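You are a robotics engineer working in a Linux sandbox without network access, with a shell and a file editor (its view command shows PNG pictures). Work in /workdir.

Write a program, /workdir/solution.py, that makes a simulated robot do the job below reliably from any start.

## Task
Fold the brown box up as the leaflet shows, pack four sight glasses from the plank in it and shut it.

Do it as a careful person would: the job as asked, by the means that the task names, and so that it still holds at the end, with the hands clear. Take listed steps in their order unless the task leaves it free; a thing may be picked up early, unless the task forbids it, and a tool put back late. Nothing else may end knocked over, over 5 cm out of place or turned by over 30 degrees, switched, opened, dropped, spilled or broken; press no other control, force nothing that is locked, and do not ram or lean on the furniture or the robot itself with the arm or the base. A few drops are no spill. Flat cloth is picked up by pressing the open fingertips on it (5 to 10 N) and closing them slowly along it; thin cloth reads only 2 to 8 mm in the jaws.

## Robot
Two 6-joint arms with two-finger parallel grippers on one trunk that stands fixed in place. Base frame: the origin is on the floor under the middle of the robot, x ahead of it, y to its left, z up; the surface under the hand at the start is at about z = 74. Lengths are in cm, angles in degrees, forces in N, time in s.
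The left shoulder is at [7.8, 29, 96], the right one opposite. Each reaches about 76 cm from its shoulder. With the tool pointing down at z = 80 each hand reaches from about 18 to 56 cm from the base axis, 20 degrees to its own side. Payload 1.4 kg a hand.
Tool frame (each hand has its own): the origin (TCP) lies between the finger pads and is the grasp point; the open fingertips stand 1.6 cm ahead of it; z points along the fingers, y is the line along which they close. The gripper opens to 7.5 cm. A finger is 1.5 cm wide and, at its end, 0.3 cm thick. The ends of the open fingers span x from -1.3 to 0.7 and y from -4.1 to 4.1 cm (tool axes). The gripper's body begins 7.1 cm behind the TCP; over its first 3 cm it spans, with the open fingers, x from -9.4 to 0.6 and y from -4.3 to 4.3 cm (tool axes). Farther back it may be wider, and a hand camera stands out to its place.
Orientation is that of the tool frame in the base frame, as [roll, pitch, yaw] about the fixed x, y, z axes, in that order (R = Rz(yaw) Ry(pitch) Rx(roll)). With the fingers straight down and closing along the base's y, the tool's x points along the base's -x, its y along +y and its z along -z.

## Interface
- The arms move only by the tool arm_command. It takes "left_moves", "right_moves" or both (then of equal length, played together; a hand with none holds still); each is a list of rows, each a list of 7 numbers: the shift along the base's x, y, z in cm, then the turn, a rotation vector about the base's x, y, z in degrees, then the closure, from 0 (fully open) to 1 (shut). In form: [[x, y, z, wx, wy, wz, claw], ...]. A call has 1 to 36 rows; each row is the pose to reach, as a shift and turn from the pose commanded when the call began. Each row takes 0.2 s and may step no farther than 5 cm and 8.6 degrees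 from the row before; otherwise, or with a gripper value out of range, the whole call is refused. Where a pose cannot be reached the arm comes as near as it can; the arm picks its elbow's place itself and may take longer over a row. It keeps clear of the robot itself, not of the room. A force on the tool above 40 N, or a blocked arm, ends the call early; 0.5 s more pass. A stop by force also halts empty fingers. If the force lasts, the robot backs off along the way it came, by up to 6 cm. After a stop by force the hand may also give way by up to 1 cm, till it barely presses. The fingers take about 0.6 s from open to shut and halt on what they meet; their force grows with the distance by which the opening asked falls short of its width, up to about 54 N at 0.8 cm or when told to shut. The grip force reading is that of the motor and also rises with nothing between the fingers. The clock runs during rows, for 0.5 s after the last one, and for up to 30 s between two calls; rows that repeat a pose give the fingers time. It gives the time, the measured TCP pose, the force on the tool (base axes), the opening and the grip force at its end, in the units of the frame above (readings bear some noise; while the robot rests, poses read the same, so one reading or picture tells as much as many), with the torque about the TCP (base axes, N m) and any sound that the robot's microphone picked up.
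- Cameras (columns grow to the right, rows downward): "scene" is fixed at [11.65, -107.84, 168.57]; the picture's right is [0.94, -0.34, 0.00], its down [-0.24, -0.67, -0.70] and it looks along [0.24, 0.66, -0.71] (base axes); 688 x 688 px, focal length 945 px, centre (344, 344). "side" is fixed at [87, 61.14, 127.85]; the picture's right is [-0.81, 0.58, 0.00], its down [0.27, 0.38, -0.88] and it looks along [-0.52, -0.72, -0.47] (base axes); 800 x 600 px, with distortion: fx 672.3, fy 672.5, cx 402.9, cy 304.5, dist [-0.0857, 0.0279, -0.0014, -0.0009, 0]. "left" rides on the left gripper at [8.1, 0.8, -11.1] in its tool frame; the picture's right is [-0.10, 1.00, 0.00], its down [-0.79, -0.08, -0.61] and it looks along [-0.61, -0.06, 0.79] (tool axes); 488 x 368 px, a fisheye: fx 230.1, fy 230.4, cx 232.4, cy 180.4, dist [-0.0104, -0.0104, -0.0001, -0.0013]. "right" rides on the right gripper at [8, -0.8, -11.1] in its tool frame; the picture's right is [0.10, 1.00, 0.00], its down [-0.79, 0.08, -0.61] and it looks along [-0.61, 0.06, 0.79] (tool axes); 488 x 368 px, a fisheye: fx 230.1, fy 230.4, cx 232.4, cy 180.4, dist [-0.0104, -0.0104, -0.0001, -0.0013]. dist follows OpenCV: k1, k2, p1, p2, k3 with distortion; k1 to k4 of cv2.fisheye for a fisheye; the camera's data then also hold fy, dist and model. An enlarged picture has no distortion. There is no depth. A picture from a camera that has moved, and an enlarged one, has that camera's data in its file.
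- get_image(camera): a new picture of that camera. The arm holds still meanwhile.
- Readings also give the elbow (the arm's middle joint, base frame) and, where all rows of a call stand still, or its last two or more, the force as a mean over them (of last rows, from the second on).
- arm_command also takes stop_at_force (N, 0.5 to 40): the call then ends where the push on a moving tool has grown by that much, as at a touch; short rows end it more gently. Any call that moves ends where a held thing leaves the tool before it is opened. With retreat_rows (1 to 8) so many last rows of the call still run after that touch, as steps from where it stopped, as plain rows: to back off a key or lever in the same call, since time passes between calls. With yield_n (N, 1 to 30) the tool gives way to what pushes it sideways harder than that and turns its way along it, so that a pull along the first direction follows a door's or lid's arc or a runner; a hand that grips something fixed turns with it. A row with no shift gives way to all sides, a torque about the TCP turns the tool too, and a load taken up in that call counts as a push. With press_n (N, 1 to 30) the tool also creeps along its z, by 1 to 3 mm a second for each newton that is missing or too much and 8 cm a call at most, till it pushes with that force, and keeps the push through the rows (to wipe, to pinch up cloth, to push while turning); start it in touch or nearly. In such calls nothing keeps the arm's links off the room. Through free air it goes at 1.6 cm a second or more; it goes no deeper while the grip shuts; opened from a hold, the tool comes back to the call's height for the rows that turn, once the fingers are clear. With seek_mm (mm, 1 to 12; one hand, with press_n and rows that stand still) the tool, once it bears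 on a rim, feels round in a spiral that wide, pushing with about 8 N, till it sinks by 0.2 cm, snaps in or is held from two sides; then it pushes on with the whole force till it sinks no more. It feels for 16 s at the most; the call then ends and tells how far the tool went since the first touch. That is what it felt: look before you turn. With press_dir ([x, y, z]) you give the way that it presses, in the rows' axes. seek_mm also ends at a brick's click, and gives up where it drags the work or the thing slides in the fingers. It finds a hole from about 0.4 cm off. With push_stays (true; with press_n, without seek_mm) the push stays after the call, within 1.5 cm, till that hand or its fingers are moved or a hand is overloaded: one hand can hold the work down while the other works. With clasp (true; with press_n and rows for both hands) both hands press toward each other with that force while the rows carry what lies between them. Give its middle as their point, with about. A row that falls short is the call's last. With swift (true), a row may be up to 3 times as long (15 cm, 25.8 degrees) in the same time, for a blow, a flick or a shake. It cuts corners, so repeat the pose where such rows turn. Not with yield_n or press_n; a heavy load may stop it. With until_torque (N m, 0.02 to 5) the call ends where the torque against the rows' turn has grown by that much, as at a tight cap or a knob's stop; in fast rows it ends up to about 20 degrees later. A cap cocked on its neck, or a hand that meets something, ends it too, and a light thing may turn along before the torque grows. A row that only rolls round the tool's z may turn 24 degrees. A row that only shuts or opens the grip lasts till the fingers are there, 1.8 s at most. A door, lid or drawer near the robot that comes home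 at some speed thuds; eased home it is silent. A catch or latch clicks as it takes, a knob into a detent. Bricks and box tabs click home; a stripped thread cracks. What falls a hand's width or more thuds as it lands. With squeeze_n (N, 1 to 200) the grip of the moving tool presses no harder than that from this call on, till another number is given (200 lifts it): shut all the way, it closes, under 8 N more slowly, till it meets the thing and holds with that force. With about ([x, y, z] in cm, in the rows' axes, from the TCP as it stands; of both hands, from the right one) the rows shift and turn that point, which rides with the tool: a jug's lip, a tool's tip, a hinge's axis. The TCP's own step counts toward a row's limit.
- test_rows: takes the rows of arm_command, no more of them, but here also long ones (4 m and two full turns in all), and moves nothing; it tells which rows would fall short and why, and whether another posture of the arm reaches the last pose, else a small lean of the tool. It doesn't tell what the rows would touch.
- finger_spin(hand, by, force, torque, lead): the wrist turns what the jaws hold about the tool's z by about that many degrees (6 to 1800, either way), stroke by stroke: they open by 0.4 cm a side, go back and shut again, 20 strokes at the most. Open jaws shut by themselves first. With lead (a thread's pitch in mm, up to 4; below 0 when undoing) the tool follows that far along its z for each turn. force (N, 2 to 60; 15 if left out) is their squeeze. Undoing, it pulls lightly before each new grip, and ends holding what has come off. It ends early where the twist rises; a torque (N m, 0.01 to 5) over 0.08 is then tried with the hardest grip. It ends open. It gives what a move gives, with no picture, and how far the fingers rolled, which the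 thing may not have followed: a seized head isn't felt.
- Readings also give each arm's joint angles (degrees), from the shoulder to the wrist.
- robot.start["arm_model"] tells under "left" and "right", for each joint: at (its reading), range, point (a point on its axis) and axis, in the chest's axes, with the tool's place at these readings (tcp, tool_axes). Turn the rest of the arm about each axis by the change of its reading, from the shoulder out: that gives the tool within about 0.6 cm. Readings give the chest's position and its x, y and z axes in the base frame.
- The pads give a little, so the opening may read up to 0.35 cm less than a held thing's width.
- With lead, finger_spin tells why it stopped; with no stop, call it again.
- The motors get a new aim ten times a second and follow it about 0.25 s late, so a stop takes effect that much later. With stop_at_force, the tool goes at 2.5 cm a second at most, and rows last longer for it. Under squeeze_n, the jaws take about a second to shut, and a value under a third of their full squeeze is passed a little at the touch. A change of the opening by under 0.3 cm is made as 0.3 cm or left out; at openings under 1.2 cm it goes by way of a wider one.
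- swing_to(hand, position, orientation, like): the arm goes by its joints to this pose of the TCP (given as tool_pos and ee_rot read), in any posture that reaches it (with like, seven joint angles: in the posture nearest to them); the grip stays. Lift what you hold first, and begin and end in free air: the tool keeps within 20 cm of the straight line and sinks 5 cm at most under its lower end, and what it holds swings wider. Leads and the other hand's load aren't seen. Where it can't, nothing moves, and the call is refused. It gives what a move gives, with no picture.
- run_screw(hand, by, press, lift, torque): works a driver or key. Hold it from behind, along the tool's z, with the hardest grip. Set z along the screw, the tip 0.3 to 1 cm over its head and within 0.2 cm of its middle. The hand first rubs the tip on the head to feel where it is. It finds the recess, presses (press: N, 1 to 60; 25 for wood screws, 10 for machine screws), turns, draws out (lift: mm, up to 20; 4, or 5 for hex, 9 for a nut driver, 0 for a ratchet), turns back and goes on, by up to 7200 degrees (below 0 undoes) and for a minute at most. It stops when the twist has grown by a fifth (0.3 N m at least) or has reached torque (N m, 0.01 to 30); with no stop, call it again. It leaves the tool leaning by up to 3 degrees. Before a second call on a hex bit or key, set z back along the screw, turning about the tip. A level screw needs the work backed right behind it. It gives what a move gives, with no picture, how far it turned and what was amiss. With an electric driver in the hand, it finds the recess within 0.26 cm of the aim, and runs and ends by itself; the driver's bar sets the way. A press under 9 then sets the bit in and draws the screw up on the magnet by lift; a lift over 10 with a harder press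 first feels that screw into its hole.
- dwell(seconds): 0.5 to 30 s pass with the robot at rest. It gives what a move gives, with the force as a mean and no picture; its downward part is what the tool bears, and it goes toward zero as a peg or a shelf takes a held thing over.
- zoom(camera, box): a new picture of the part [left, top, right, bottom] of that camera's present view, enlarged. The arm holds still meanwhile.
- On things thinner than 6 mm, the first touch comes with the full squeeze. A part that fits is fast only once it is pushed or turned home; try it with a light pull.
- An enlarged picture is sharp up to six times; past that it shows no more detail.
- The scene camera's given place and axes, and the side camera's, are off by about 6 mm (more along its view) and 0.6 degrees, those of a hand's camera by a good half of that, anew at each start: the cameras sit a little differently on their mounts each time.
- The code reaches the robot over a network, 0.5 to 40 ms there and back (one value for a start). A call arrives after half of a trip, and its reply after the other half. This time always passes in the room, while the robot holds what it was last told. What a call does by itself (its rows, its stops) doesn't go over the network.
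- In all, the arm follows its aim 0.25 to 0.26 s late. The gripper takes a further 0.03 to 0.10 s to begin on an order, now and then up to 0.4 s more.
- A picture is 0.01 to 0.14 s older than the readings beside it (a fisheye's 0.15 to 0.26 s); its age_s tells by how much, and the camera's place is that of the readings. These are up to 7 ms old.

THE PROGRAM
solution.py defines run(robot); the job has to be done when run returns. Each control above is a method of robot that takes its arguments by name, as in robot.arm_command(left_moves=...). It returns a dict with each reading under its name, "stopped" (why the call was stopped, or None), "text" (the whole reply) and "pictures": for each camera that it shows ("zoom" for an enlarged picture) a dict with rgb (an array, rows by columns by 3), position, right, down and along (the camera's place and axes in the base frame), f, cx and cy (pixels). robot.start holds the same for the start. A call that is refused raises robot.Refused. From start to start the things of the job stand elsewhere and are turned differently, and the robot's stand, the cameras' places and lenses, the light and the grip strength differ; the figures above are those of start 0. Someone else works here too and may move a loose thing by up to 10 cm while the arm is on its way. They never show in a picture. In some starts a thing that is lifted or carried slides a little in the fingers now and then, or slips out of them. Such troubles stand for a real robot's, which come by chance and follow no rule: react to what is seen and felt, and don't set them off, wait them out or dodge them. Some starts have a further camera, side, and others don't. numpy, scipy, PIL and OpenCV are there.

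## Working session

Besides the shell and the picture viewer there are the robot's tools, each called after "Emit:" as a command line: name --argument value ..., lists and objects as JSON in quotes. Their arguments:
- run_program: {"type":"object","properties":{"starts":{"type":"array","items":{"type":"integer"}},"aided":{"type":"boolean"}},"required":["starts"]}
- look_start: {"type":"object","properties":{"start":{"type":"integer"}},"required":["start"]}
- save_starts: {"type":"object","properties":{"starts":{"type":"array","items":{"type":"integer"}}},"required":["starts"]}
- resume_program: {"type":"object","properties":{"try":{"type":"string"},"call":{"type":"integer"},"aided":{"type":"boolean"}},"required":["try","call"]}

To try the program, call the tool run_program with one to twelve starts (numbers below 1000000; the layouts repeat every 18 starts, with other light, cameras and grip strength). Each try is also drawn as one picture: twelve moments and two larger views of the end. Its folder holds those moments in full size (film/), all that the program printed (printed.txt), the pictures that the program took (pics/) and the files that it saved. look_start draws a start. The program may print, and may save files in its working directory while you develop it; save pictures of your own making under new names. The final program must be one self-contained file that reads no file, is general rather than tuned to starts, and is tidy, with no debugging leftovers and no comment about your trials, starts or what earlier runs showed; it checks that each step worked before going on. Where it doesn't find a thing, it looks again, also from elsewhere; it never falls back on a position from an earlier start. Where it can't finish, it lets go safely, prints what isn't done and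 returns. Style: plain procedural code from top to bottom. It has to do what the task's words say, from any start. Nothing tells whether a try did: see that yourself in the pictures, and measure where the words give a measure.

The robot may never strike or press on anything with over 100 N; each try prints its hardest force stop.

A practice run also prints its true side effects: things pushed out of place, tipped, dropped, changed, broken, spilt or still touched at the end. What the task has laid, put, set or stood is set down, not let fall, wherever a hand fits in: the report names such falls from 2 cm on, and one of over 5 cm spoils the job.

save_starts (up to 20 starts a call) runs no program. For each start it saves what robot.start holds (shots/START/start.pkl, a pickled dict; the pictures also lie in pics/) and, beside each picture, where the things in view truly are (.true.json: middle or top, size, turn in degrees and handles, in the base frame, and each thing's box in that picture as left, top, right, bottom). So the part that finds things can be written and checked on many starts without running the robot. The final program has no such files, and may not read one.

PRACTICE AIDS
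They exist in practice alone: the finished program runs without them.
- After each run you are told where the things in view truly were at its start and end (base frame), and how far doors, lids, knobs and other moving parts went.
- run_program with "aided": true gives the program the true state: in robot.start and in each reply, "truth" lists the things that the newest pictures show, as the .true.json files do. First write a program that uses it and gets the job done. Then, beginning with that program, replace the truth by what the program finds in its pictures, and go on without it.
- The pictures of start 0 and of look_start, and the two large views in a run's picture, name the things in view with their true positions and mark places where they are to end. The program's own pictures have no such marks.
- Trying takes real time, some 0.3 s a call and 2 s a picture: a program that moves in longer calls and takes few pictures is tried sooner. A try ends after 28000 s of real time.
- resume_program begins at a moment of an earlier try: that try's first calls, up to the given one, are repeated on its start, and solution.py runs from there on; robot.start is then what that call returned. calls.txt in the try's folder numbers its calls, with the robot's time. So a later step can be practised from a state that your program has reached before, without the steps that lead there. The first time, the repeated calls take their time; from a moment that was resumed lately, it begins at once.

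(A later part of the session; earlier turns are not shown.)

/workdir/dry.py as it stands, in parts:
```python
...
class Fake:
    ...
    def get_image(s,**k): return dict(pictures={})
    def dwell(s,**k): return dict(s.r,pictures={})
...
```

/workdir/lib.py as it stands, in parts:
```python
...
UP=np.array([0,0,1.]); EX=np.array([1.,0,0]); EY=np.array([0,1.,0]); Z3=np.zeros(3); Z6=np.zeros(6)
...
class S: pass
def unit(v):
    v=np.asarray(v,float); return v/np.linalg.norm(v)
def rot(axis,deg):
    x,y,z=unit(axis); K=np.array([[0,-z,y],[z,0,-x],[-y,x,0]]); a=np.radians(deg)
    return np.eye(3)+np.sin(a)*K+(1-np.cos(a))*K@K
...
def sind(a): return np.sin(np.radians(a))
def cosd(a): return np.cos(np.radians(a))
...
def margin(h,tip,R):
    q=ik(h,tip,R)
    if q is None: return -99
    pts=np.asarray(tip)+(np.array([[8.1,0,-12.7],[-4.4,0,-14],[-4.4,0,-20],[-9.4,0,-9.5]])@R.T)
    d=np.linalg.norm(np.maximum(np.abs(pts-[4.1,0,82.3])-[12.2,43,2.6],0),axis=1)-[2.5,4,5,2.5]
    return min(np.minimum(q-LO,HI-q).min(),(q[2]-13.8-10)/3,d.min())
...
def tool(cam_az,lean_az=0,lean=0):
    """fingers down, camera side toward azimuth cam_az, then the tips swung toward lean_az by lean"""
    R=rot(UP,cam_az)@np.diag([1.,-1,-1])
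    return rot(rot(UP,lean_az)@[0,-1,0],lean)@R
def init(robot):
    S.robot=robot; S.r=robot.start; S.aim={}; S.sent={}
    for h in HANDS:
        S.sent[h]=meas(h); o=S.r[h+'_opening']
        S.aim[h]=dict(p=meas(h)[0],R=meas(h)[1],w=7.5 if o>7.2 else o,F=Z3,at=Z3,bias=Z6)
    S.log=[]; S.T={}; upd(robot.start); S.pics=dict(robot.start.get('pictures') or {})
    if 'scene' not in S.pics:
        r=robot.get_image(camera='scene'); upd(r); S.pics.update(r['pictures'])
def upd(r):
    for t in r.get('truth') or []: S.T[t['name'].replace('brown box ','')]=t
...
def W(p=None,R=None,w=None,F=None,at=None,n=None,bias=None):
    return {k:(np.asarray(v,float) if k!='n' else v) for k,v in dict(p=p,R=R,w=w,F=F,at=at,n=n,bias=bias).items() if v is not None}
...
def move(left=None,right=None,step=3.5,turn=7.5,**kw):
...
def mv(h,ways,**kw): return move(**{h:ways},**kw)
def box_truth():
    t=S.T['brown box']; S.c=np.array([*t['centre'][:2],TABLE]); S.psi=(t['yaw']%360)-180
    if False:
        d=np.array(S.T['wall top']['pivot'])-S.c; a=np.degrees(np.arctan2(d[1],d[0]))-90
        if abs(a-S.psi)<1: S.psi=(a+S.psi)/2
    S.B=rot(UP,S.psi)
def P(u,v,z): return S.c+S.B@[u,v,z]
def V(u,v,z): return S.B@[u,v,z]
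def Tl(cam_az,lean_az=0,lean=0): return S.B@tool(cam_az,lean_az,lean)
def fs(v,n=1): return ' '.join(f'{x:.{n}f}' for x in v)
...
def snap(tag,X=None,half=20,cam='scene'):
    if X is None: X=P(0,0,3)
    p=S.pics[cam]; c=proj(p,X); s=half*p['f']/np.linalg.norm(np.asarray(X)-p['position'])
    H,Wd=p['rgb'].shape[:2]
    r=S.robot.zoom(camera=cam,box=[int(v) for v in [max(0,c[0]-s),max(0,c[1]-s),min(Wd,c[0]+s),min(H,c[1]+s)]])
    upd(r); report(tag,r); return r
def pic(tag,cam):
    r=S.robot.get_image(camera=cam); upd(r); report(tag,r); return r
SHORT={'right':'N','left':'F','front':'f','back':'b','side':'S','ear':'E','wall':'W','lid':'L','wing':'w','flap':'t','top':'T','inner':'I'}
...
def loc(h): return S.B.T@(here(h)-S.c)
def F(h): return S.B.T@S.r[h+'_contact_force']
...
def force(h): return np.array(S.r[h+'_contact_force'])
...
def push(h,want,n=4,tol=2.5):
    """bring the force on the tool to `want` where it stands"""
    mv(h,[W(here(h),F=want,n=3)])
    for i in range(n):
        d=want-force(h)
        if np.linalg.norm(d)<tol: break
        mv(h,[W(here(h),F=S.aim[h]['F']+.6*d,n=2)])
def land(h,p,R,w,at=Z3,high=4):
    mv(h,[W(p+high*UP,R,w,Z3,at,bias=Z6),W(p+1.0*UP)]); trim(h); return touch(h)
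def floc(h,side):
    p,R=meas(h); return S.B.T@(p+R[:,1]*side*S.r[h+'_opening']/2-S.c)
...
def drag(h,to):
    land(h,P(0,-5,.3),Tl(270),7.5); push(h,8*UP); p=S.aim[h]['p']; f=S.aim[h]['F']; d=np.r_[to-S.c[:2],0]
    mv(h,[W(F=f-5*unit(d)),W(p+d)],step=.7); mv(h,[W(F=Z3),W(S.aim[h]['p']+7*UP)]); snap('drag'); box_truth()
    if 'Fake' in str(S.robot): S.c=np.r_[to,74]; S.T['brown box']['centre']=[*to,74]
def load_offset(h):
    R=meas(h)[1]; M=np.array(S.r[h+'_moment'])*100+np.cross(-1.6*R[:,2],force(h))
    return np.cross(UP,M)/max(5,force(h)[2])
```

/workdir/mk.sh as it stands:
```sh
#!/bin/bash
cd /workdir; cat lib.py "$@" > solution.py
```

Emit:
resume_program --try "039_start15" --call 128 --aided true

```text
start 15: the program ran to its end; ended at 755 s after 56 calls; force stops 0; side effects: sg box is still touched; sg box left side is still touched; picture: runs/042_start15/film.png
truly, at the start (base frame, cm): brown box middle [43.7, -16.9, 74.1], turned -174.0 degrees; sight glass middle [48.5, 8.7, 75.8], turned 80.0 degrees; brown box inside top [43.7, -17.1, 74.3], turned -174.0 degrees; sight glass middle [32.5, 8.7, 75.8], turned 0.0 degrees; sight glass middle [56.5, 8.7, 75.8], turned 120.0 degrees; sight glass middle [40.5, 8.7, 75.8], turned 40.0 degrees; plank middle [44.5, 8.7, 74.4], turned -90.0 degrees; brown box right side middle [33.4, -18.0, 74.1], turned to 0.0 degrees (shut 90.0, open 0.0); brown box right front ear middle [32.3, -7.0, 74.1], turned to -0.0 degrees (shut 90.0, open 0.0); brown box inner wall middle [42.1, -1.3, 74.1], turned to 0.0 degrees (shut 90.0, open 0.0); brown box wall top middle [42.3, -3.7, 74.1], turned to -0.0 degrees (shut 90.0, open 0.0); brown box front wall middle [42.6, -6.2, 74.1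], turned to -0.0 degrees (shut 90.0, open 0.0); brown box right back ear middle [34.5, -28.7, 74.1], turned to 0.0 degrees (shut 90.0, open 0.0); brown box back wall middle [44.8, -27.7, 74.1], turned to -0.0 degrees (shut 90.0, open 0.0); brown box left front ear middle [52.8, -4.9, 74.1], turned to -0.0 degrees (shut 90.0, open 0.0); duster middle [64.8, 21.9, 76.0], its own corners [[53.0, 22.4, 74.1], [65.1, 27.8, 74.1], [76.0, 13.9, 76.5], [72.8, 23.3, 75.8]], 21% lying open
truly, at the end (base frame, cm): brown box middle [40.2, -18.1, 74.1], turned -174.0 degrees; sight glass middle [48.5, 8.7, 75.8], turned 80.0 degrees; brown box inside top [40.2, -18.3, 74.3], turned -174.0 degrees; sight glass middle [32.5, 8.7, 75.8], turned 0.0 degrees; sight glass middle [56.5, 8.7, 75.8], turned 120.0 degrees; sight glass middle [40.5, 8.7, 75.8], turned 40.0 degrees; brown box left side middle [49.3, -17.1, 76.0], turned to 61.4 degrees (shut 90.0, open 0.0); brown box left back ear middle [50.2, -27.9, 76.1], turned to 6.2 degrees (shut 90.0, open 0.0); brown box right side middle [30.0, -19.1, 74.5], turned to 10.2 degrees (shut 90.0, open 0.0); brown box front wall middle [39.1, -7.3, 74.2], turned to 0.1 degrees (shut 90.0, open 0.0); brown box wall top middle [38.8, -4.8, 74.2], turned to -0.0 degrees (shut 90.0, open 0.0); brown box right front ear middle [28.9, -8.2, 74.5], turned to -0.1 degrees (shut 90.0, open 0.0); brown box inner wall middle [38.6, -2.4, 74.2], turned to -0.0 degrees (shut 90.0, open 0.0); brown box back wall middle [41.3, -28.9, 74.1], turned to 0.1 degrees (shut 90.0, open 0.0); brown box left front ear middle [48.2, -6.2, 76.0], turned to -0.1 degrees (shut 90.0, open 0.0); brown box right back ear middle [31.2, -29.8, 74.9], turned to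 9.4 degrees (shut 90.0, open 0.0)
truly, parts that move: brown box right side turns from 90 (shut) to 0 (open) degrees: 0 at the start, 0 to 10.2 on the way, 10.2 at the end; brown box right front ear turns from 90 (shut) to 0 (open) degrees: -0 at the start, -0.2 to -0 on the way, -0.1 at the end; brown box inner wall turns from 90 (shut) to 0 (open) degrees: 0 at the start, 0 to 0 on the way, -0 at the end; brown box wall top turns from 90 (shut) to 0 (open) degrees: -0 at the start, -0 to -0 on the way, -0 at the end; brown box front wall turns from 90 (shut) to 0 (open) degrees: -0 at the start, -0.1 to 0.1 on the way, 0.1 at the end; brown box right back ear turns from 90 (shut) to 0 (open) degrees: 0 at the start, 0 to 9.4 on the way, 9.4 at the end; brown box back wall turns from 90 (shut) to 0 (open) degrees: -0 at the start, -0 to 0.1 on the way, 0.1 at the end; brown box left front ear turns from 90 (shut) to 0 (open) degrees: -0 at the start, -0.1 to -0 on the way, -0.1 at the end
== a box 40.6 -17.9 7; FS 86; FbE 6; NS 10; NbE 9
t 0 6.8 -2.7 7.0 == held box 40.6 -17.9 7; FS 86; FbE 6; NS 10; NbE 9
== rel box 40.5 -17.9 7; FS 54; FbE 6; NS 10; NbE 9
t 13 3.8 -1.5 1.2 == held box 40.5 -17.9 7; FS 100; FbE 6; NS 10; NbE 9
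== rel box 40.5 -17.9 7; FS 61; FbE 6; NS 10; NbE 9
t 37 4.2 -0.8 -0.6 == held box 40.5 -17.9 7; FS 104; FbE 6; NS 10; NbE 9
== rel box 40.5 -17.9 7; FS 63; FbE 6; NS 10; NbE 9
t 70 2.7 -0.8 -0.4 == held box 40.5 -17.9 7; FS 104; FbE 6; NS 10; NbE 9
== rel box 40.5 -17.9 7; FS 65; FbE 6; NS 10; NbE 9
t 134 2.8 0.7 -0.6 == held box 40.4 -17.9 7; FS 103; FbE 6; NS 10; NbE 9
== rel box 40.4 -17.9 7; FS 64; FbE 6; NS 10; NbE 9
t 258 1.6 -0.6 -0.8 == held box 40.4 -18.0 6; FS 102; FbE 6; NS 10; NbE 9
== rel box 40.4 -18.0 6; FS 63; FbE 6; NS 10; NbE 9
t 505 2.1 -0.1 -1.0 == held box 40.2 -18.1 6; FS 101; FbE 6; NS 10; NbE 9
== rel box 40.2 -18.1 6; FS 63; FbE 6; NS 10; NbE 9
== wait box 40.2 -18.1 6; FS 61; FbE 6; NS 10; NbE 9
== wait box 40.2 -18.1 6; FS 61; FbE 6; NS 10; NbE 9
== wait box 40.2 -18.1 6; FS 61; FbE 6; NS 10; NbE 9
== wait box 40.2 -18.1 6; FS 61; FbE 6; NS 10; NbE 9
```

```bash
cd /workdir
cat > t.py <<'EOF'
exec(open('lib.py').read())
for psi in (-32,0,32):
  for cx,cy in ((34,-12),(34,-24),(38,-12),(38,-24),(42,-12),(42,-28),(46,-20)):
    S.c=np.array([cx,cy,74.]); S.B=rot(UP,psi); o=[]
    for s in (-1,1):
      for cam in (90,270):
        best=[]
        for v in (-5,0,5):
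          ok=[t for t in range(-5,75,5) if margin('right',P(s*6.5,v,1.5),Tl(cam,90-90*s,t))>2]
          best.append(f'{ok[0]}..{ok[-1]}' if ok else '-')
        o.append(f'{"NF"[s>0]}{cam}: '+' '.join(f'{b:7}' for b in best))
    print(psi,cx,cy,'|'.join(o))
EOF
python3 t.py
```

```text
-32 34 -12 N90: 60..70  65..65  -      |N270: -5..65  -5..60  -5..55 |F90: -       -       -      |F270: -5..65  -5..70  -5..70 
-32 34 -24 N90: 20..65  40..65  50..60 |N270: -5..60  -5..60  -5..55 |F90: -5..20  -       -      |F270: -5..65  -5..70  -5..70 
-32 38 -12 N90: 60..65  -       -      |N270: -5..55  -5..50  -5..45 |F90: -       -       -      |F270: -5..70  -5..70  -5..70 
-32 38 -24 N90: 25..60  40..55  50..55 |N270: -5..55  -5..50  -5..45 |F90: -5..55  -       -      |F270: -5..70  -5..70  -5..70 
-32 42 -12 N90: 55..55  -       -      |N270: -5..50  -5..40  -5..30 |F90: -       -       -      |F270: -5..70  -5..70  0..70  
-32 42 -28 N90: 5..50   25..45  40..45 |N270: -5..45  -5..40  -5..40 |F90: -5..60  -5..65  65..70 |F270: -5..70  -5..70  -5..70 
-32 46 -20 N90: 40..45  -       -      |N270: -5..40  -5..35  -5..25 |F90: 65..70  70..70  -      |F270: -5..70  -5..70  0..70  
0 34 -12 N90: -5..55  20..50  35..50 |N270: -5..50  -5..45  -5..45 |F90: -5..55  -5..55  -      |F270: -5..55  -5..55  -5..55 
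0 34 -24 N90: -5..55  -5..55  -5..55 |N270: -5..55  -5..50  -5..50 |F90: -5..55  -5..55  -5..55 |F270: -5..55  -5..55  -5..55 
0 38 -12 N90: -5..45  10..45  30..40 |N270: -5..40  -5..40  -5..35 |F90: -5..60  -5..65  -5..70 |F270: -5..65  -5..70  -5..70 
0 38 -24 N90: -5..45  -5..45  -5..45 |N270: -5..45  -5..45  -5..45 |F90: -5..55  -5..55  -5..60 |F270: -5..60  -5..60  -5..65 
0 42 -12 N90: -5..40  -5..35  25..35 |N270: -5..35  -5..35  -5..30 |F90: -5..65  -5..65  -5..70 |F270: -5..70  -5..70  -5..70 
0 42 -28 N90: -5..40  -5..40  -5..40 |N270: -5..40  -5..40  -5..40 |F90: -5..65  -5..60  -5..60 |F270: -5..60  -5..65  -5..65 
0 46 -20 N90: -5..35  -5..35  -5..30 |N270: -5..30  -5..30  -5..30 |F90: -5..65  -5..65  -5..70 |F270: -5..70  -5..70  -5..70 
32 34 -12 N90: -5..45  -5..45  -5..45 |N270: -5..45  -5..45  0..45  |F90: -5..60  -5..60  -5..60 |F270: -5..60  -5..55  -5..45 
32 34 -24 N90: -5..50  -5..55  -5..55 |N270: 5..55   -5..55  0..55  |F90: -5..65  -5..60  -5..55 |F270: -5..55  -5..55  -5..45 
32 38 -12 N90: -5..35  -5..40  -5..40 |N270: -5..40  -5..40  -5..40 |F90: -5..65  -5..65  -5..60 |F270: -5..60  -5..60  -5..60 
32 38 -24 N90: -5..45  -5..45  -5..50 |N270: 10..45  -5..50  -5..50 |F90: -5..70  -5..65  -5..60 |F270: -5..60  -5..55  -5..55 
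32 42 -12 N90: -5..30  -5..30  -5..35 |N270: -5..35  -5..35  -5..35 |F90: -5..70  -5..70  -5..65 |F270: -5..65  -5..65  -5..65 
32 42 -28 N90: -5..35  -5..40  -5..45 |N270: 30..45  5..45   -5..45 |F90: -5..70  -5..70  -5..65 |F270: -5..65  -5..65  -5..60 
32 46 -20 N90: -5..30  -5..30  -5..35 |N270: -5..30  -5..35  -5..35 |F90: -5..70  -5..70  -5..70 |F270: -5..70  -5..65  -5..65 
```

```bash
cd /workdir && cat runs/038_start15/printed.txt | cut -c1-200; tail -2 runs/038_start15/calls.txt; ls runs/038_start15/pics | tail -4
```

```text
== drag box 40.9 -17.6 7
-12.9 -10.9 -0.3 > -12.7 -10.9 -0.2 F -7 1 9 t0 0.7 lo -2.7 w1 w2 w11 w15 w0 6.35
7: 6.31/13 F -2 4 27 14: 6.25/9 F -4 3 24 ==  box 40.7 -17.6 7 tilt 1; NbE 19; bW 1; NS 13
21: 6.1/8 F -5 3 26 28: 5.22/6 F -4 1 17 ==  box 40.8 -17.6 7 tilt 5; NbE 28; bW 5; NS 29; FbE 4
35: 4.31/5 F -8 -1 18 ==  box 40.8 -17.6 7 tilt 5; NbE 27; bW 5; NS 32; FbE 5
== rel box 40.9 -17.5 7; NbE 9; NS 10; FbE 1
13.4 -11.0 -0.4 > 13.0 -11.0 -0.5 F 7 1 7 t0 -3.5 lo -3.8 w2 w4 w5 w15 w0 6.43
7: 6.4/14 F 2 1 27 14: 6.31/8 F 5 -0 27 ==  box 41.1 -17.5 7 tilt 2; FbE 15; bW 2; FS 14; NbE 9; NS 10
21: 6.04/10 F 9 -1 22 28: 5.69/9 F 10 -2 20 ==  box 41.1 -17.6 7 tilt 7; FbE 24; bW 7; FS 31; NbE 9; NS 10
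35: 3.72/0 F 7 -0 24 ==  box 40.5 -17.6 7; FbE 6; FLw 1; FS 11; NbE 9; NS 10
== rel box 40.5 -17.6 7; FbE 6; FLw 1; FS 11; NbE 9; NS 10
97 92.8 s zoom
98 94.3 s arm_command
110_zoom.json
110_zoom.png
113_zoom.json
113_zoom.png
```

```bash
cd /workdir && cat > e1.py <<'EOF'
def repoint(h,at):
    a=S.aim[h]; S.aim[h]={**a,'p':a['p']+a['R']@(at-a['at']),'at':at}
def opening(h): return S.r[h+'_opening']
def stroke(s,d,v,t0,ts,C,N,H,over=None,hold=15):
    h='right'; cam=270; out=90-90*s; o=V(s,0,0)
    side=-np.sign(Tl(cam)[:,1]@o)
    def inner(w): return np.array([0,side*w/2,0])
    land(h,P(s*(8.25-d),v,.3),Tl(cam,out,t0+1),7.5,at=inner(7.5)); push(h,N*UP)
    print('land',fs(loc(h)),'lo',fs([load_offset(h)@o]))
    def more(): return S.aim[h]['F']+.7*(N-force(h)[2])*UP
    w=7.5
    while w>4 and S.r[h+'_finger_force']<C*.6:
        w-=.35; mv(h,[W(w=w,at=inner(w),F=more())],squeeze_n=C)
    S.aim[h]['w']=0.
    mv(h,[W(F=more()+H*o,at=inner(opening(h)),n=2)],squeeze_n=C)
    for t in ts:
        mv(h,[W(R=Tl(cam,out,t+t0),F=more(),at=inner(opening(h)))],turn=4,squeeze_n=C)
        print(f"{t}: {opening(h)}/{S.r[h+'_finger_force']:.0f} F",fs(F(h),0),'u',fs(floc(h,side)[[0]]),end=' ')
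        pic('','side')
    if over:
        w0=opening(h); S.aim[h]['w']=w0
        for k in over:
            mv(h,[W(w=w0*k,F=more(),at=inner(w0*k),n=2)],squeeze_n=30)
            print(f"{k}: {opening(h)}/{S.r[h+'_finger_force']:.0f} F",fs(F(h),0),'u',fs(floc(h,side)[[0]]),end=' ')
            pic('','side')
    S.r=S.robot.dwell(seconds=hold); pic('held','side')
    w=opening(h); S.aim[h]['w']=w; a=S.aim[h]
    mv(h,[W(w=7.5,at=inner(7.5),F=8*UP,n=4),W(R=Tl(cam,out,10),F=Z3),W(a['p']+6.5*UP)],squeeze_n=200); pic('rel','side'); box_truth()
def run(robot):
    init(robot); pic('a','side'); box_truth()
    for s,t0 in ((1,-3.5),(-1,.7)):
        stroke(s,2.4,-2,t0,(8,16,24,32),10,22,5)
        stroke(s,4.0,-2,t0,(8,20,36),10,25,7,over=(.85,.7))
EOF
./mk.sh e1.py; python3 dry.py 15
```

```text
15 [('UNREACH right 0 2 -99', 'UNREACH right '), ('UNREACH right 0 2 -99', 'land 8.6 0.7 0'), ('UNREACH right 0 1 -99', 'UNREACH right '), ('UNREACH right 0 1 -99', 'UNREACH right '), ('UNREACH right 0 1 -99', 'UNREACH right '), ('UNREACH right 0 1 -99', 'UNREACH right ')]
```

Emit:
resume_program --try "038_start15" --call 98 --aided true

```text
start 15: the program ran to its end; ended at 268 s after 139 calls; force stops 0; side effects: none; picture: runs/043_start15/film.png
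truly, at the start (base frame, cm): brown box middle [43.7, -16.9, 74.1], turned -174.0 degrees; sight glass middle [48.5, 8.7, 75.8], turned 80.0 degrees; brown box inside top [43.7, -17.1, 74.3], turned -174.0 degrees; sight glass middle [32.5, 8.7, 75.8], turned 0.0 degrees; sight glass middle [56.5, 8.7, 75.8], turned 120.0 degrees; sight glass middle [40.5, 8.7, 75.8], turned 40.0 degrees; plank middle [44.5, 8.7, 74.4], turned -90.0 degrees; brown box right side middle [33.4, -18.0, 74.1], turned to 0.0 degrees (shut 90.0, open 0.0); brown box right front ear middle [32.3, -7.0, 74.1], turned to -0.0 degrees (shut 90.0, open 0.0); brown box inner wall middle [42.1, -1.3, 74.1], turned to 0.0 degrees (shut 90.0, open 0.0); brown box wall top middle [42.3, -3.7, 74.1], turned to -0.0 degrees (shut 90.0, open 0.0); brown box front wall middle [42.6, -6.2, 74.1], turned to -0.0 degrees (shut 90.0, open 0.0); brown box right back ear middle [34.5, -28.7, 74.1], turned to 0.0 degrees (shut 90.0, open 0.0); brown box back wall middle [44.8, -27.7, 74.1], turned to -0.0 degrees (shut 90.0, open 0.0); brown box left front ear middle [52.8, -4.9, 74.1], turned to -0.0 degrees (shut 90.0, open 0.0); duster middle [64.8, 21.9, 76.0], its own corners [[53.0, 22.4, 74.1], [65.1, 27.8, 74.1], [76.0, 13.9, 76.5], [72.8, 23.3, 75.8]], 21% lying open
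truly, at the end (base frame, cm): brown box middle [40.3, -17.5, 74.1], turned -172.0 degrees; sight glass middle [48.5, 8.7, 75.8], turned 80.0 degrees; brown box inside top [40.4, -17.7, 74.3], turned -172.0 degrees; sight glass middle [32.5, 8.7, 75.8], turned 0.0 degrees; sight glass middle [56.5, 8.7, 75.8], turned 120.0 degrees; sight glass middle [40.5, 8.7, 75.8], turned 40.0 degrees; brown box right side middle [31.7, -18.7, 76.2], turned to 73.4 degrees (shut 90.0, open 0.0); brown box right back ear middle [33.4, -29.3, 76.3], turned to 6.4 degrees (shut 90.0, open 0.0); brown box right front ear middle [30.1, -7.8, 76.2], turned to -0.2 degrees (shut 90.0, open 0.0); brown box back wall middle [41.8, -28.2, 74.2], turned to 0.3 degrees (shut 90.0, open 0.0); brown box front wall middle [38.9, -6.8, 74.2], turned to 0.7 degrees (shut 90.0, open 0.0); brown box wall top middle [38.5, -4.3, 74.2], turned to -0.0 degrees (shut 90.0, open 0.0); brown box left side middle [50.5, -16.1, 74.5], turned to 9.6 degrees (shut 90.0, open 0.0); brown box inner wall middle [38.2, -1.9, 74.2], turned to -0.0 degrees (shut 90.0, open 0.0); brown box right lid wing middle [34.0, -40.0, 74.2], turned to 0.2 degrees (shut 90.0, open 0.0); brown box left back ear middle [51.9, -26.8, 74.8], turned to 5.9 degrees (shut 90.0, open 0.0)
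truly, parts that move: brown box right side turns from 90 (shut) to 0 (open) degrees: 0 at the start, 0 to 124 on the way, 73.4 at the end; brown box right front ear turns from 90 (shut) to 0 (open) degrees: -0 at the start, -0.2 to -0 on the way, -0.2 at the end; brown box inner wall turns from 90 (shut) to 0 (open) degrees: 0 at the start, 0 to 0 on the way, -0 at the end; brown box wall top turns from 90 (shut) to 0 (open) degrees: -0 at the start, -0 to -0 on the way, -0 at the end; brown box front wall turns from 90 (shut) to 0 (open) degrees: -0 at the start, -0.1 to 0.7 on the way, 0.7 at the end; brown box right back ear turns from 90 (shut) to 0 (open) degrees: 0 at the start, 0 to 9.4 on the way, 6.4 at the end; brown box back wall turns from 90 (shut) to 0 (open) degrees: -0 at the start, -2.8 to 2.4 on the way, 0.3 at the end; brown box left front ear turns from 90 (shut) to 0 (open) degrees: -0 at the start, -0.1 to 0.3 on the way, 0.2 at the end
== a box 40.5 -17.6 7; FS 11; NS 10; FbE 6; NbE 9
land 6.0 -1.7 -0.2 lo -4.1
8: 5.86/8 F 2 -0 22 u 6.3 ==  box 40.4 -17.6 7; FS 22; FbE 6; NS 10; NbE 9
16: 5.7/10 F 4 -1 19 u 5.9 ==  box 40.4 -17.6 8; FS 34; FbE 6; NS 10; NbE 9
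24: 5.45/6 F 5 -2 18 u 5.9 ==  box 40.4 -17.6 8; FS 46; FbE 6; NS 10; NbE 9
32: 5.22/7 F 6 -1 18 u 5.5 ==  box 40.0 -17.7 8; FS 55; FbE 6; NS 10; NbE 9
== held box 38.5 -17.8 8; FS 38; FbE 6; NS 10; NbE 9
== rel box 39.7 -17.5 9; FS 29; FbE 6; NS 10
land 4.1 -1.9 -0.4 lo -2.6
8: 1.13/0 F 8 -1 24 u 2.5 ==  box 38.4 -17.6 10; FS 9; FbE 6; NS 10; NbE 9
20: 0.0/11 F 7 1 26 u 2.1 ==  box 38.2 -17.6 10; FS 9; FbE 6; NS 10; NbE 9
36: 0.0/11 F 3 1 28 u 2.1 ==  box 38.2 -17.7 10; FS 9; FbE 6; NS 10; NbE 9
0.85: 0.0/10 F 1 1 29 u 2.2 ==  box 38.2 -17.7 10; FS 9; FbE 6; NS 10; NbE 9
0.7: 0.0/10 F -0 1 26 u 2.2 ==  box 38.2 -17.7 10; FS 9; FbE 6; NS 10; NbE 9
== held box 38.2 -17.7 10; FS 9; FbE 6; NS 10; NbE 9
== rel box 39.1 -17.5 9; FS 10; FbE 6; NS 10; NbE 9
land -6.5 -2.0 -0.3 lo -3.9
8: 6.0/9 F -7 2 22 u -6.2 ==  box 39.1 -17.5 9; NS 21; NbE 9; FS 10
16: 5.86/11 F -5 0 26 u -6.1 ==  box 39.1 -17.5 9; NS 33; NbE 9; FS 10; FbE 6
24: 5.59/10 F -5 2 27 u -6.2 ==  box 39.1 -17.5 9; NS 44; NbE 9; FS 10; FbE 6
32: 5.15/6 F -5 1 23 u -6.4 ==  box 39.1 -17.5 9; NS 55; NbE 9; FS 10; FbE 6
== held box 39.8 -17.5 9; NS 43; NbE 9; fW 1; FS 10
== rel box 39.8 -17.5 9; NS 26; NbE 9; fW 1; FS 10
land -4.5 -1.7 -0.5 lo 2.7
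8: 6.5/8 F -8 4 26 u -4.5 ==  box 40.4 -17.5 8; NS 41; NbE 9; fW 1; FS 10; FbE 6
20: 5.48/3 F -4 1 25 u -4.5 ==  box 40.4 -17.5 8; NS 70; NbE 9; fW 1; FS 10; FbE 6
36: 3.48/2 F 2 3 24 u -4.7 ==  box 40.4 -17.5 8; NS 109; NbE 9; bW -1; fW 1; FS 10; FbE 6
0.85: 2.86/0 F 2 3 27 u -4.7 ==  box 40.4 -17.5 8 tilt 1; NS 118; NbE 8; bW -3; fW 1; FS 10; FbE 6
0.7: 2.42/0 F 1 2 24 u -4.7 ==  box 40.4 -17.5 8; NS 124; NbE 1; fW 1; FS 10; FbE 6
== held box 40.4 -17.5 8; NS 124; NbE 1; fW 1; FS 10; FbE 6
== rel box 40.3 -17.5 8; NS 73; NbE 6; fW 1; FS 10; FbE 6
```

```bash
cd /workdir && cp e1.py e_stroke.py
cat >> lib.py <<'EOF'
def repoint(h,at):
    a=S.aim[h]; S.aim[h]={**a,'p':a['p']+a['R']@(at-a['at']),'at':at}
def opening(h): return S.r[h+'_opening']
def grip(h): return S.r[h+'_finger_force']
EOF
cat > e1.py <<'EOF'
def first(h,cam,out,uv,N,C,H,top,turn,t0=-7):
    o=V(cosd(out),sind(out),0)
    side=-np.sign(Tl(cam)[:,1]@o)
    def inner(w): return np.array([0,side*w/2,0])
    land(h,P(*uv,0)+.9*o,Tl(cam,out,t0),7.5,at=-inner(7.5)); push(h,7*UP,2)
    mv(h,[W(F=S.aim[h]['F']+4*o),W(S.aim[h]['p']-1.4*o)],step=.2); push(h,N*UP)
    def more(): return S.aim[h]['F']+.7*(N-force(h)[2])*UP
    for i in range(24):
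        t0+=.7; mv(h,[W(R=Tl(cam,out,t0),F=more())],squeeze_n=200)
        if load_offset(h)@o<1.5: break
    txt=f't0 {t0:.1f} lo {load_offset(h)@o:.1f}'
    repoint(h,Z3); w=7.5
    while w>5.3 and grip(h)<10:
        w-=.35; mv(h,[W(w=w,F=more())]); txt+=f" w{grip(h):.0f}"
    w0=opening(h); repoint(h,inner(w0)); S.aim[h]['w']=0.
    mv(h,[W(R=Tl(cam,out,t0+top),F=more()+(H*o+5*UP),at=inner(w0-.6))],turn=turn,squeeze_n=C)
    print(txt,f"w0 {w0} -> {opening(h)}/{grip(h):.0f} F",fs(F(h),0),end=' '); snap('',P(*uv,1),5)
    w=opening(h); S.aim[h]['w']=w; a=S.aim[h]
    mv(h,[W(w=7.5,at=inner(7.5),F=5*UP,n=2),W(a['p']+6*UP,Tl(cam,out,15),F=Z3)],squeeze_n=200); snap('rel',P(0,-5,1),25); box_truth()
    repoint(h,Z3)
def run(robot):
    init(robot); box_truth()
    move(right=[W(P(0,-5,12),Tl(270))],left=[W([25,20,95],tool(180))])
    drag('right',np.array([40.5,-17]))
    h='right'
    first(h,270,180,(-12.48,-2),27,15,6,32,8)
    first(h,270,0,(12.48,-2),27,22,6,32,8)
    first(h,270,0,(11.2,-22),27,15,6,32,8)
    first(h,270,180,(-11.2,-22),27,15,6,32,4)
    first(h,180,270,(0,-32.8),27,15,6,32,8)
    first(h,180,90,(0,17.7),27,15,6,32,8)
EOF
./mk.sh e1.py; python3 dry.py 15
```

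```text
15 []
```

Emit:
run_program --starts '[15]' --aided true

```text
start 15: the program ran to its end; ended at 210 s after 216 calls; force stops 3, the hardest at 46 N; side effects: none; picture: runs/044_start15/film.png
truly, at the start (base frame, cm): brown box middle [43.7, -16.9, 74.1], turned -174.0 degrees; sight glass middle [48.5, 8.7, 75.8], turned 80.0 degrees; brown box inside top [43.7, -17.1, 74.3], turned -174.0 degrees; sight glass middle [32.5, 8.7, 75.8], turned 0.0 degrees; sight glass middle [56.5, 8.7, 75.8], turned 120.0 degrees; sight glass middle [40.5, 8.7, 75.8], turned 40.0 degrees; plank middle [44.5, 8.7, 74.4], turned -90.0 degrees; brown box right side middle [33.4, -18.0, 74.1], turned to 0.0 degrees (shut 90.0, open 0.0); brown box right front ear middle [32.3, -7.0, 74.1], turned to -0.0 degrees (shut 90.0, open 0.0); brown box inner wall middle [42.1, -1.3, 74.1], turned to 0.0 degrees (shut 90.0, open 0.0); brown box wall top middle [42.3, -3.7, 74.1], turned to -0.0 degrees (shut 90.0, open 0.0); brown box front wall middle [42.6, -6.2, 74.1], turned to -0.0 degrees (shut 90.0, open 0.0); brown box right back ear middle [34.5, -28.7, 74.1], turned to 0.0 degrees (shut 90.0, open 0.0); brown box back wall middle [44.8, -27.7, 74.1], turned to -0.0 degrees (shut 90.0, open 0.0); brown box left front ear middle [52.8, -4.9, 74.1], turned to -0.0 degrees (shut 90.0, open 0.0); duster middle [64.8, 21.9, 76.0], its own corners [[53.0, 22.4, 74.1], [65.1, 27.8, 74.1], [76.0, 13.9, 76.5], [72.8, 23.3, 75.8]], 21% lying open
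truly, at the end (base frame, cm): brown box middle [43.9, -16.9, 74.2], turned -177.0 degrees; sight glass middle [48.5, 8.7, 75.8], turned 80.0 degrees; brown box inside top [43.9, -17.1, 74.3], turned -177.0 degrees; sight glass middle [32.5, 8.7, 75.8], turned 0.0 degrees; sight glass middle [56.5, 8.7, 75.8], turned 120.0 degrees; sight glass middle [40.5, 8.7, 75.8], turned 40.0 degrees; brown box inner wall middle [43.0, -1.2, 74.8], turned to 4.1 degrees (shut 90.0, open 0.0); brown box wall top middle [43.1, -3.6, 74.2], turned to 9.3 degrees (shut 90.0, open 0.0); brown box front wall middle [43.3, -6.1, 74.1], turned to 0.0 degrees (shut 90.0, open 0.0); brown box right front ear middle [33.2, -6.5, 75.0], turned to -0.0 degrees (shut 90.0, open 0.0); plank middle [44.5, 8.7, 74.4], turned -90.0 degrees; brown box left front ear middle [53.5, -5.3, 74.2], turned to 0.1 degrees (shut 90.0, open 0.0); brown box right side middle [33.8, -17.5, 75.1], turned to 24.5 degrees (shut 90.0, open 0.0); brown box left side middle [54.2, -16.3, 74.2], turned to 0.3 degrees (shut 90.0, open 0.0); brown box back wall middle [44.6, -27.7, 74.2], turned to -0.0 degrees (shut 90.0, open 0.0); brown box right back ear middle [34.5, -28.2, 75.0], turned to 0.1 degrees (shut 90.0, open 0.0)
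truly, parts that move: brown box right side turns from 90 (shut) to 0 (open) degrees: 0 at the start, 0 to 54 on the way, 24.5 at the end; brown box right front ear turns from 90 (shut) to 0 (open) degrees: -0 at the start, -0 to -0 on the way, -0 at the end; brown box inner wall turns from 90 (shut) to 0 (open) degrees: 0 at the start, 0 to 19 on the way, 4.1 at the end; brown box wall top turns from 90 (shut) to 0 (open) degrees: -0 at the start, -0 to 25.9 on the way, 9.3 at the end; brown box front wall turns from 90 (shut) to 0 (open) degrees: -0 at the start, -0.1 to 0.2 on the way, 0 at the end; brown box right back ear turns from 90 (shut) to 0 (open) degrees: 0 at the start, 0 to 0.1 on the way, 0.1 at the end; brown box back wall turns from 90 (shut) to 0 (open) degrees: -0 at the start, -0.2 to 0.1 on the way, -0 at the end; brown box left front ear turns from 90 (shut) to 0 (open) degrees: -0 at the start, -0 to 0.1 on the way, 0.1 at the end
== drag box 41.9 -17.0 7
STOP row 4 (right hand): the force on the tool passed 
t0 0.7 lo -0.2 w12 w0 7.42 -> 6.47/1 F 3 2 8 ==  box 44.2 -16.9 3; NS 54
== rel box 44.2 -16.9 3; NS 25
UNREACH right 5 7 -99
UNREACH right 0 1 -2.8
UNREACH right 0 1 -3.3
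UNREACH right 0 1 -2.3
UNREACH right 0 1 -2.6
UNREACH right 0 1 -2.8
UNREACH right 0 1 -3.1
UNREACH right 0 1 -3.2
UNREACH right 0 1 -3.3
UNREACH right 0 1 -3.1
UNREACH right 0 1 -3.0
UNREACH right 0 1 -2.9
UNREACH right 0 3 -1.8
UNREACH right 0 2 -0.1
UNREACH right 1 2 -1.6
UNREACH right 8 14 -3.2
STOP row 3 (right hand): the force on the tool passed 
t0 -2.1 lo -3.6 w0 w11 w0 7.03 -> 5.94/0 F -4 1 16 ==  box 44.2 -16.9 3; NS 25
== rel box 44.2 -16.9 3; NS 25
t0 -3.5 lo -2.3 w0 w5 w10 w16 w0 6.41 -> 3.41/0 F 2 1 27 ==  box 43.9 -16.8 3; FLw 1
== rel box 43.9 -16.8 3; FLw 1
t0 0.0 lo -2.7 w5 w16 w0 7.04 -> 4.18/0 F -8 0 24 ==  box 43.9 -16.9 3; NLw 10; FLw 1; NS 24
== rel box 43.9 -16.9 3; NLw 10; FLw 1; NS 24
t0 -2.8 lo 0.6 w2 w14 w0 7.1 -> 4.5/0 F 1 -2 26 ==  box 43.9 -16.9 3; Lt 11; NLw 10; FLw 1
== rel box 43.9 -16.9 3; Lt 11; NLw 10; FLw 1
STOP row 1 (right hand): the force on the tool passed 
no touch
t0 -1.4 lo 0.4 w6 w4 w16 w0 6.77 -> 5.24/8 F -0 8 23 ==  box 43.9 -16.7 3; IW 19; WT 26; NS 24
== rel box 43.9 -16.9 3; IW 4; WT 9; NS 24
```

```bash
cd /workdir && cp e1.py e_first.py
cat > f1.py <<'EOF'
FLAPS={'far':('left side',(8.25,-2),0,4.23,270),'near':('right side',(-8.25,-2),180,4.23,270),
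 'farw':('left lid wing',(7.78,-23),0,3.42,270),'nearw':('right lid wing',(-7.78,-23),180,3.42,270),
 'tuck':('lid flap',(0,-29.35),270,3.45,180),'inner':('inner wall',(0,13.2),90,4.5,180)}
def angle(name):
    if name=='inner wall': return S.T['inner wall']['now']+S.T['wall top']['now']
    return S.T[name]['now']
def look(h,tag=''):
    r=S.robot.get_image(camera=h); upd(r); r2=S.robot.get_image(camera='side' if 'side' in S.pics else 'scene'); upd(r2)
    if r['pictures']:
        S.nobs=getattr(S,'nobs',0)+1
        pickle.dump(dict(h=h,pic=r['pictures'][h],r={k:v for k,v in S.r.items() if k not in ('text','pictures','truth')},T=dict(S.T),tag=tag),open(f'obs{S.nobs:03d}.pkl','wb'))
    box_truth()
def state(tag):
    print('==',tag,f"box {fs(S.c[:2])} {S.psi:.0f}",*[f"{''.join(SHORT.get(x,x) for x in n.split())}{t['now']:.0f}" for n,t in S.T.items() if abs(t.get('now',0))>1.5],*([f"tilt {S.T['brown box']['tilt']}"] if S.T['brown box']['tilt'] else []))
def peek(tag):
    upd(S.robot.get_image(camera='side' if 'side' in S.pics else 'scene')); c,p,B=S.c,S.psi,S.B; box_truth(); state(tag); S.c,S.psi,S.B=c,p,B
def fold(key,goal,hold=12):
    h='right'; name,uv,out,L,cam=FLAPS[key]; level=-2; deep=150
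    side=-np.sign(Tl(cam)[:,1]@V(cosd(out),sind(out),0))
    def inner(w): return np.array([0,side*w/2,0])
    for attempt in range(7):
        o=V(cosd(out),sind(out),0)
        repoint(h,Z3); mv(h,[W(P(*uv,7.5),Tl(cam,out,5),7.5,Z3,bias=Z6)]); look(h,key); state(key)
        th=angle(name); o=V(cosd(out),sind(out),0); hinge=P(*uv,0)
        if th>=goal: return True
        N=22
        def more(): return S.aim[h]['F']+.7*(N-force(h)[2])*UP
        if th<7:
            t0=level-4
            land(h,hinge+(L+.9)*o,Tl(cam,out,t0),7.5,at=-inner(7.5)); push(h,7*UP,2)
            mv(h,[W(F=S.aim[h]['F']+4*o),W(S.aim[h]['p']-1.5*o)],step=.3); push(h,N*UP)
            for i in range(24):
                t0+=.6; mv(h,[W(R=Tl(cam,out,t0),F=more())],squeeze_n=200)
                if load_offset(h)@o<1.8: break
            level=t0; txt=f'level {t0:.1f} lo {load_offset(h)@o:.1f}'; repoint(h,Z3); d=7.5-L
        else:
            d=min(4.5,7.5-L*cosd(th)-.9); t0=level+2
            land(h,hinge-d*o+.3*UP,Tl(cam,out,t0),7.5,at=inner(7.5)); push(h,N*UP); txt=f'd {d:.1f} lo {load_offset(h)@o:.1f}'
        w=7.5
        while w>d and grip(h)<8:
            w-=.35; mv(h,[W(w=w,F=more(),at=Z3 if th<7 else inner(w))])
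        w0=opening(h); repoint(h,inner(w0)); S.aim[h]['w']=0.; txt+=f' w0 {w0}'
        if th<20:
            mv(h,[W(R=Tl(cam,out,level+33),F=more()+6*o,at=inner(w0-.9))],turn=8,squeeze_n=14)
            print(txt,f"-> {opening(h)} F",fs(F(h),0))
        else:
            T=38
            for t in (12,25,T):
                mv(h,[W(R=Tl(cam,out,level+t),F=more()+(5*o if t==12 else 0),at=inner(opening(h)-.5))],turn=5,squeeze_n=12); txt+=f' {opening(h)}/{force(h)[2]:.0f}'
            w=opening(h); S.aim[h]['w']=w; wt=(d-.4)*sind(deep)/sind(deep-T)
            for x in np.linspace(w,wt,max(2,int((w-wt)/.45)+1))[1:]:
                mv(h,[W(w=x,F=more(),at=inner(x),n=2)],squeeze_n=35); txt+=f' {opening(h)}/{force(h)[2]:.0f}'
            print(txt,f'wt {wt:.1f} F',fs(F(h),0)); S.r=S.robot.dwell(seconds=hold); peek('held'); deep+=5
        w=opening(h); S.aim[h]['w']=w; a=S.aim[h]
        mv(h,[W(w=7.5,at=inner(7.5),R=Tl(cam,out,level+20),F=6*UP,n=4),W(a['p']+6.5*UP,Tl(cam,out,10),F=Z3)],squeeze_n=200)
    return False
def place(to):
    h='right'
    for i in range(3):
        if np.linalg.norm(S.c[:2]-to)<1.2: return
        land(h,P(0,-4,.3),Tl(270),7.5); push(h,9*UP); p=S.aim[h]['p']; f=S.aim[h]['F']; d=np.r_[to-S.c[:2],0]
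        mv(h,[W(F=f-5*unit(d)),W(p+d)],step=.7); mv(h,[W(F=Z3),W(S.aim[h]['p']+8*UP)]); look(h,'drag')
        if 'Fake' in str(S.robot): S.c=np.r_[to,74]; S.T['brown box']['centre']=[*to,74]
EOF
cat > e1.py <<'EOF'
def run(robot):
    init(robot); box_truth()
    move(right=[W(P(0,-5,12),Tl(270))],left=[W([25,20,95],tool(180))])
    place(np.array([39.5,-18]))
    fold('far',83)
    fold('near',83)
EOF
./mk.sh f1.py e1.py; python3 dry.py 15
```

```text
Traceback (most recent call last):
  File "/workdir/dry.py", line 22, in <module>
    with contextlib.redirect_stdout(o): runpy.run_path('/workdir/solution.py')['run'](Fake(int(n)))
                                        ~~~~~~~~~~~~~~~~~~~~~~~~~~~~~~~~~~~~~~~~~~~~~^^^^^^^^^^^^^^
  File "/workdir/solution.py", line 276, in run
    fold('far',83)
    ~~~~^^^^^^^^^^
  File "/workdir/solution.py", line 232, in fold
    th=angle(name); o=V(cosd(out),sind(out),0); hinge=P(*uv,0)
  File "/workdir/solution.py", line 214, in angle
    return S.T[name]['now']
           ~~~^^^^^^
KeyError: 'left side'
```

Emit:
run_program --starts '[15]' --aided true

```text
start 15: the program crashed; ended at 229 s after 249 calls; force stops 4, the hardest at 40 N; side effects: none; picture: runs/045_start15/film.png
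truly, at the start (base frame, cm): brown box middle [43.7, -16.9, 74.1], turned -174.0 degrees; sight glass middle [48.5, 8.7, 75.8], turned 80.0 degrees; brown box inside top [43.7, -17.1, 74.3], turned -174.0 degrees; sight glass middle [32.5, 8.7, 75.8], turned 0.0 degrees; sight glass middle [56.5, 8.7, 75.8], turned 120.0 degrees; sight glass middle [40.5, 8.7, 75.8], turned 40.0 degrees; plank middle [44.5, 8.7, 74.4], turned -90.0 degrees; brown box right side middle [33.4, -18.0, 74.1], turned to 0.0 degrees (shut 90.0, open 0.0); brown box right front ear middle [32.3, -7.0, 74.1], turned to -0.0 degrees (shut 90.0, open 0.0); brown box inner wall middle [42.1, -1.3, 74.1], turned to 0.0 degrees (shut 90.0, open 0.0); brown box wall top middle [42.3, -3.7, 74.1], turned to -0.0 degrees (shut 90.0, open 0.0); brown box front wall middle [42.6, -6.2, 74.1], turned to -0.0 degrees (shut 90.0, open 0.0); brown box right back ear middle [34.5, -28.7, 74.1], turned to 0.0 degrees (shut 90.0, open 0.0); brown box back wall middle [44.8, -27.7, 74.1], turned to -0.0 degrees (shut 90.0, open 0.0); brown box left front ear middle [52.8, -4.9, 74.1], turned to -0.0 degrees (shut 90.0, open 0.0); duster middle [64.8, 21.9, 76.0], its own corners [[53.0, 22.4, 74.1], [65.1, 27.8, 74.1], [76.0, 13.9, 76.5], [72.8, 23.3, 75.8]], 21% lying open
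truly, at the end (base frame, cm): brown box middle [33.8, -19.3, 74.1], turned -168.0 degrees; sight glass middle [48.5, 8.7, 75.8], turned 80.0 degrees; brown box inside top [33.8, -19.5, 74.3], turned -168.0 degrees; sight glass middle [32.5, 8.7, 75.8], turned 0.0 degrees; sight glass middle [56.5, 8.7, 75.8], turned 120.0 degrees; sight glass middle [40.5, 8.7, 75.8], turned 40.0 degrees; brown box right side middle [23.7, -21.4, 74.2], turned to 0.5 degrees (shut 90.0, open 0.0); brown box right back ear middle [25.9, -32.0, 74.2], turned to 0.3 degrees (shut 90.0, open 0.0); brown box right front ear middle [21.5, -10.6, 74.2], turned to 0.3 degrees (shut 90.0, open 0.0); brown box back wall middle [36.0, -29.9, 74.2], turned to 0.1 degrees (shut 90.0, open 0.0); brown box front wall middle [31.6, -8.7, 74.2], turned to 0.5 degrees (shut 90.0, open 0.0); brown box right lid wing middle [29.0, -42.2, 74.2], turned to 0.1 degrees (shut 90.0, open 0.0); brown box wall top middle [31.1, -6.3, 74.2], turned to -0.1 degrees (shut 90.0, open 0.0); brown box inner wall middle [30.6, -3.9, 74.2], turned to -0.0 degrees (shut 90.0, open 0.0); brown box left side middle [43.9, -17.2, 74.2], turned to 1.0 degrees (shut 90.0, open 0.0); brown box lid middle [38.1, -40.0, 74.2], turned to -0.1 degrees (shut 90.0, open 0.0)
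truly, parts that move: brown box right side turns from 90 (shut) to 0 (open) degrees: 0 at the start, 0 to 0.6 on the way, 0.5 at the end; brown box right front ear turns from 90 (shut) to 0 (open) degrees: -0 at the start, -0 to 0.3 on the way, 0.3 at the end; brown box inner wall turns from 90 (shut) to 0 (open) degrees: 0 at the start, 0 to 0 on the way, -0 at the end; brown box wall top turns from 90 (shut) to 0 (open) degrees: -0 at the start, -0.1 to -0 on the way, -0.1 at the end; brown box front wall turns from 90 (shut) to 0 (open) degrees: -0 at the start, -0 to 0.7 on the way, 0.5 at the end; brown box right back ear turns from 90 (shut) to 0 (open) degrees: 0 at the start, 0 to 0.5 on the way, 0.3 at the end; brown box back wall turns from 90 (shut) to 0 (open) degrees: -0 at the start, -0 to 0.2 on the way, 0.1 at the end; brown box left front ear turns from 90 (shut) to 0 (open) degrees: -0 at the start, -0 to 0.6 on the way, 0.5 at the end
== far box 40.3 -17.8 7
level -3.6 lo -3.8 w0 6.96 -> 4.15 F -1 1 24
== far box 39.8 -17.9 8
STOP row 3 (right hand): the force on the tool passed 
level -3.4 lo -3.6 w0 6.29 -> 5.21 F -5 -1 9
== far box 38.9 -18.1 8
STOP row 3 (right hand): the force on the tool passed 
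level -3.8 lo -3.8 w0 6.24 -> 5.26 F -3 2 13
== far box 37.4 -18.5 9
level -4.2 lo -3.5 w0 6.64 -> 4.21 F -1 2 28
== far box 36.0 -18.8 10
STOP row 4 (right hand): the force on the tool passed 
level -4.0 lo -0.7 w0 7.27 -> 5.98 F -4 2 12
== far box 34.8 -19.0 11
STOP row 3 (right hand): the force on the tool passed 
level -3.2 lo 0.9 w0 7.1 -> 6.7 F -2 1 8
== far box 34.3 -19.2 11
level -3.0 lo -4.0 w0 5.96 -> 2.16 F -0 3 25
== near box 33.8 -19.3 12
   note {'right hand out of reach, approached as far as the arm can': "row 2 (row 2: the arm would meet the robot's body; short by 0.9 cm and 3.0 degre"}
Traceback (most recent call last):
  File "solution.py", line 277, in run
    fold('near',83)
    ~~~~^^^^^^^^^^^
  File "solution.py", line 238, in fold
    land(h,hinge+(L+.9)*o,Tl(cam,out,t0),7.5,at=-inner(7.5)); push(h,7*UP,2)
    ~~~~^^^^^^^^^^^^^^^^^^^^^^^^^^^^^^^^^^^^^^^^^^^^^^^^^^^^
  File "solution.py", line 194, in land
    mv(h,[W(p+high*UP,R,w,Z3,at,bias=Z6),W(p+1.0*UP)]); trim(h); return touch(h)
    ~~^^^^^^^^^^^^^^^^^^^^^^^^^^^^^^^^^^^^^^^^^^^^^^^^
  File "solution.py", line 135, in mv
    def mv(h,ways,**kw): return move(**{h:ways},**kw)
                                ~~~~^^^^^^^^^^^^^^^^^
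  File "solution.py", line 125, in move
    if any('reach' in k for k in extra): raise RuntimeError('reach')
                                         ^^^^^^^^^^^^^^^^^^^^^^^^^^^
RuntimeError: reach
```

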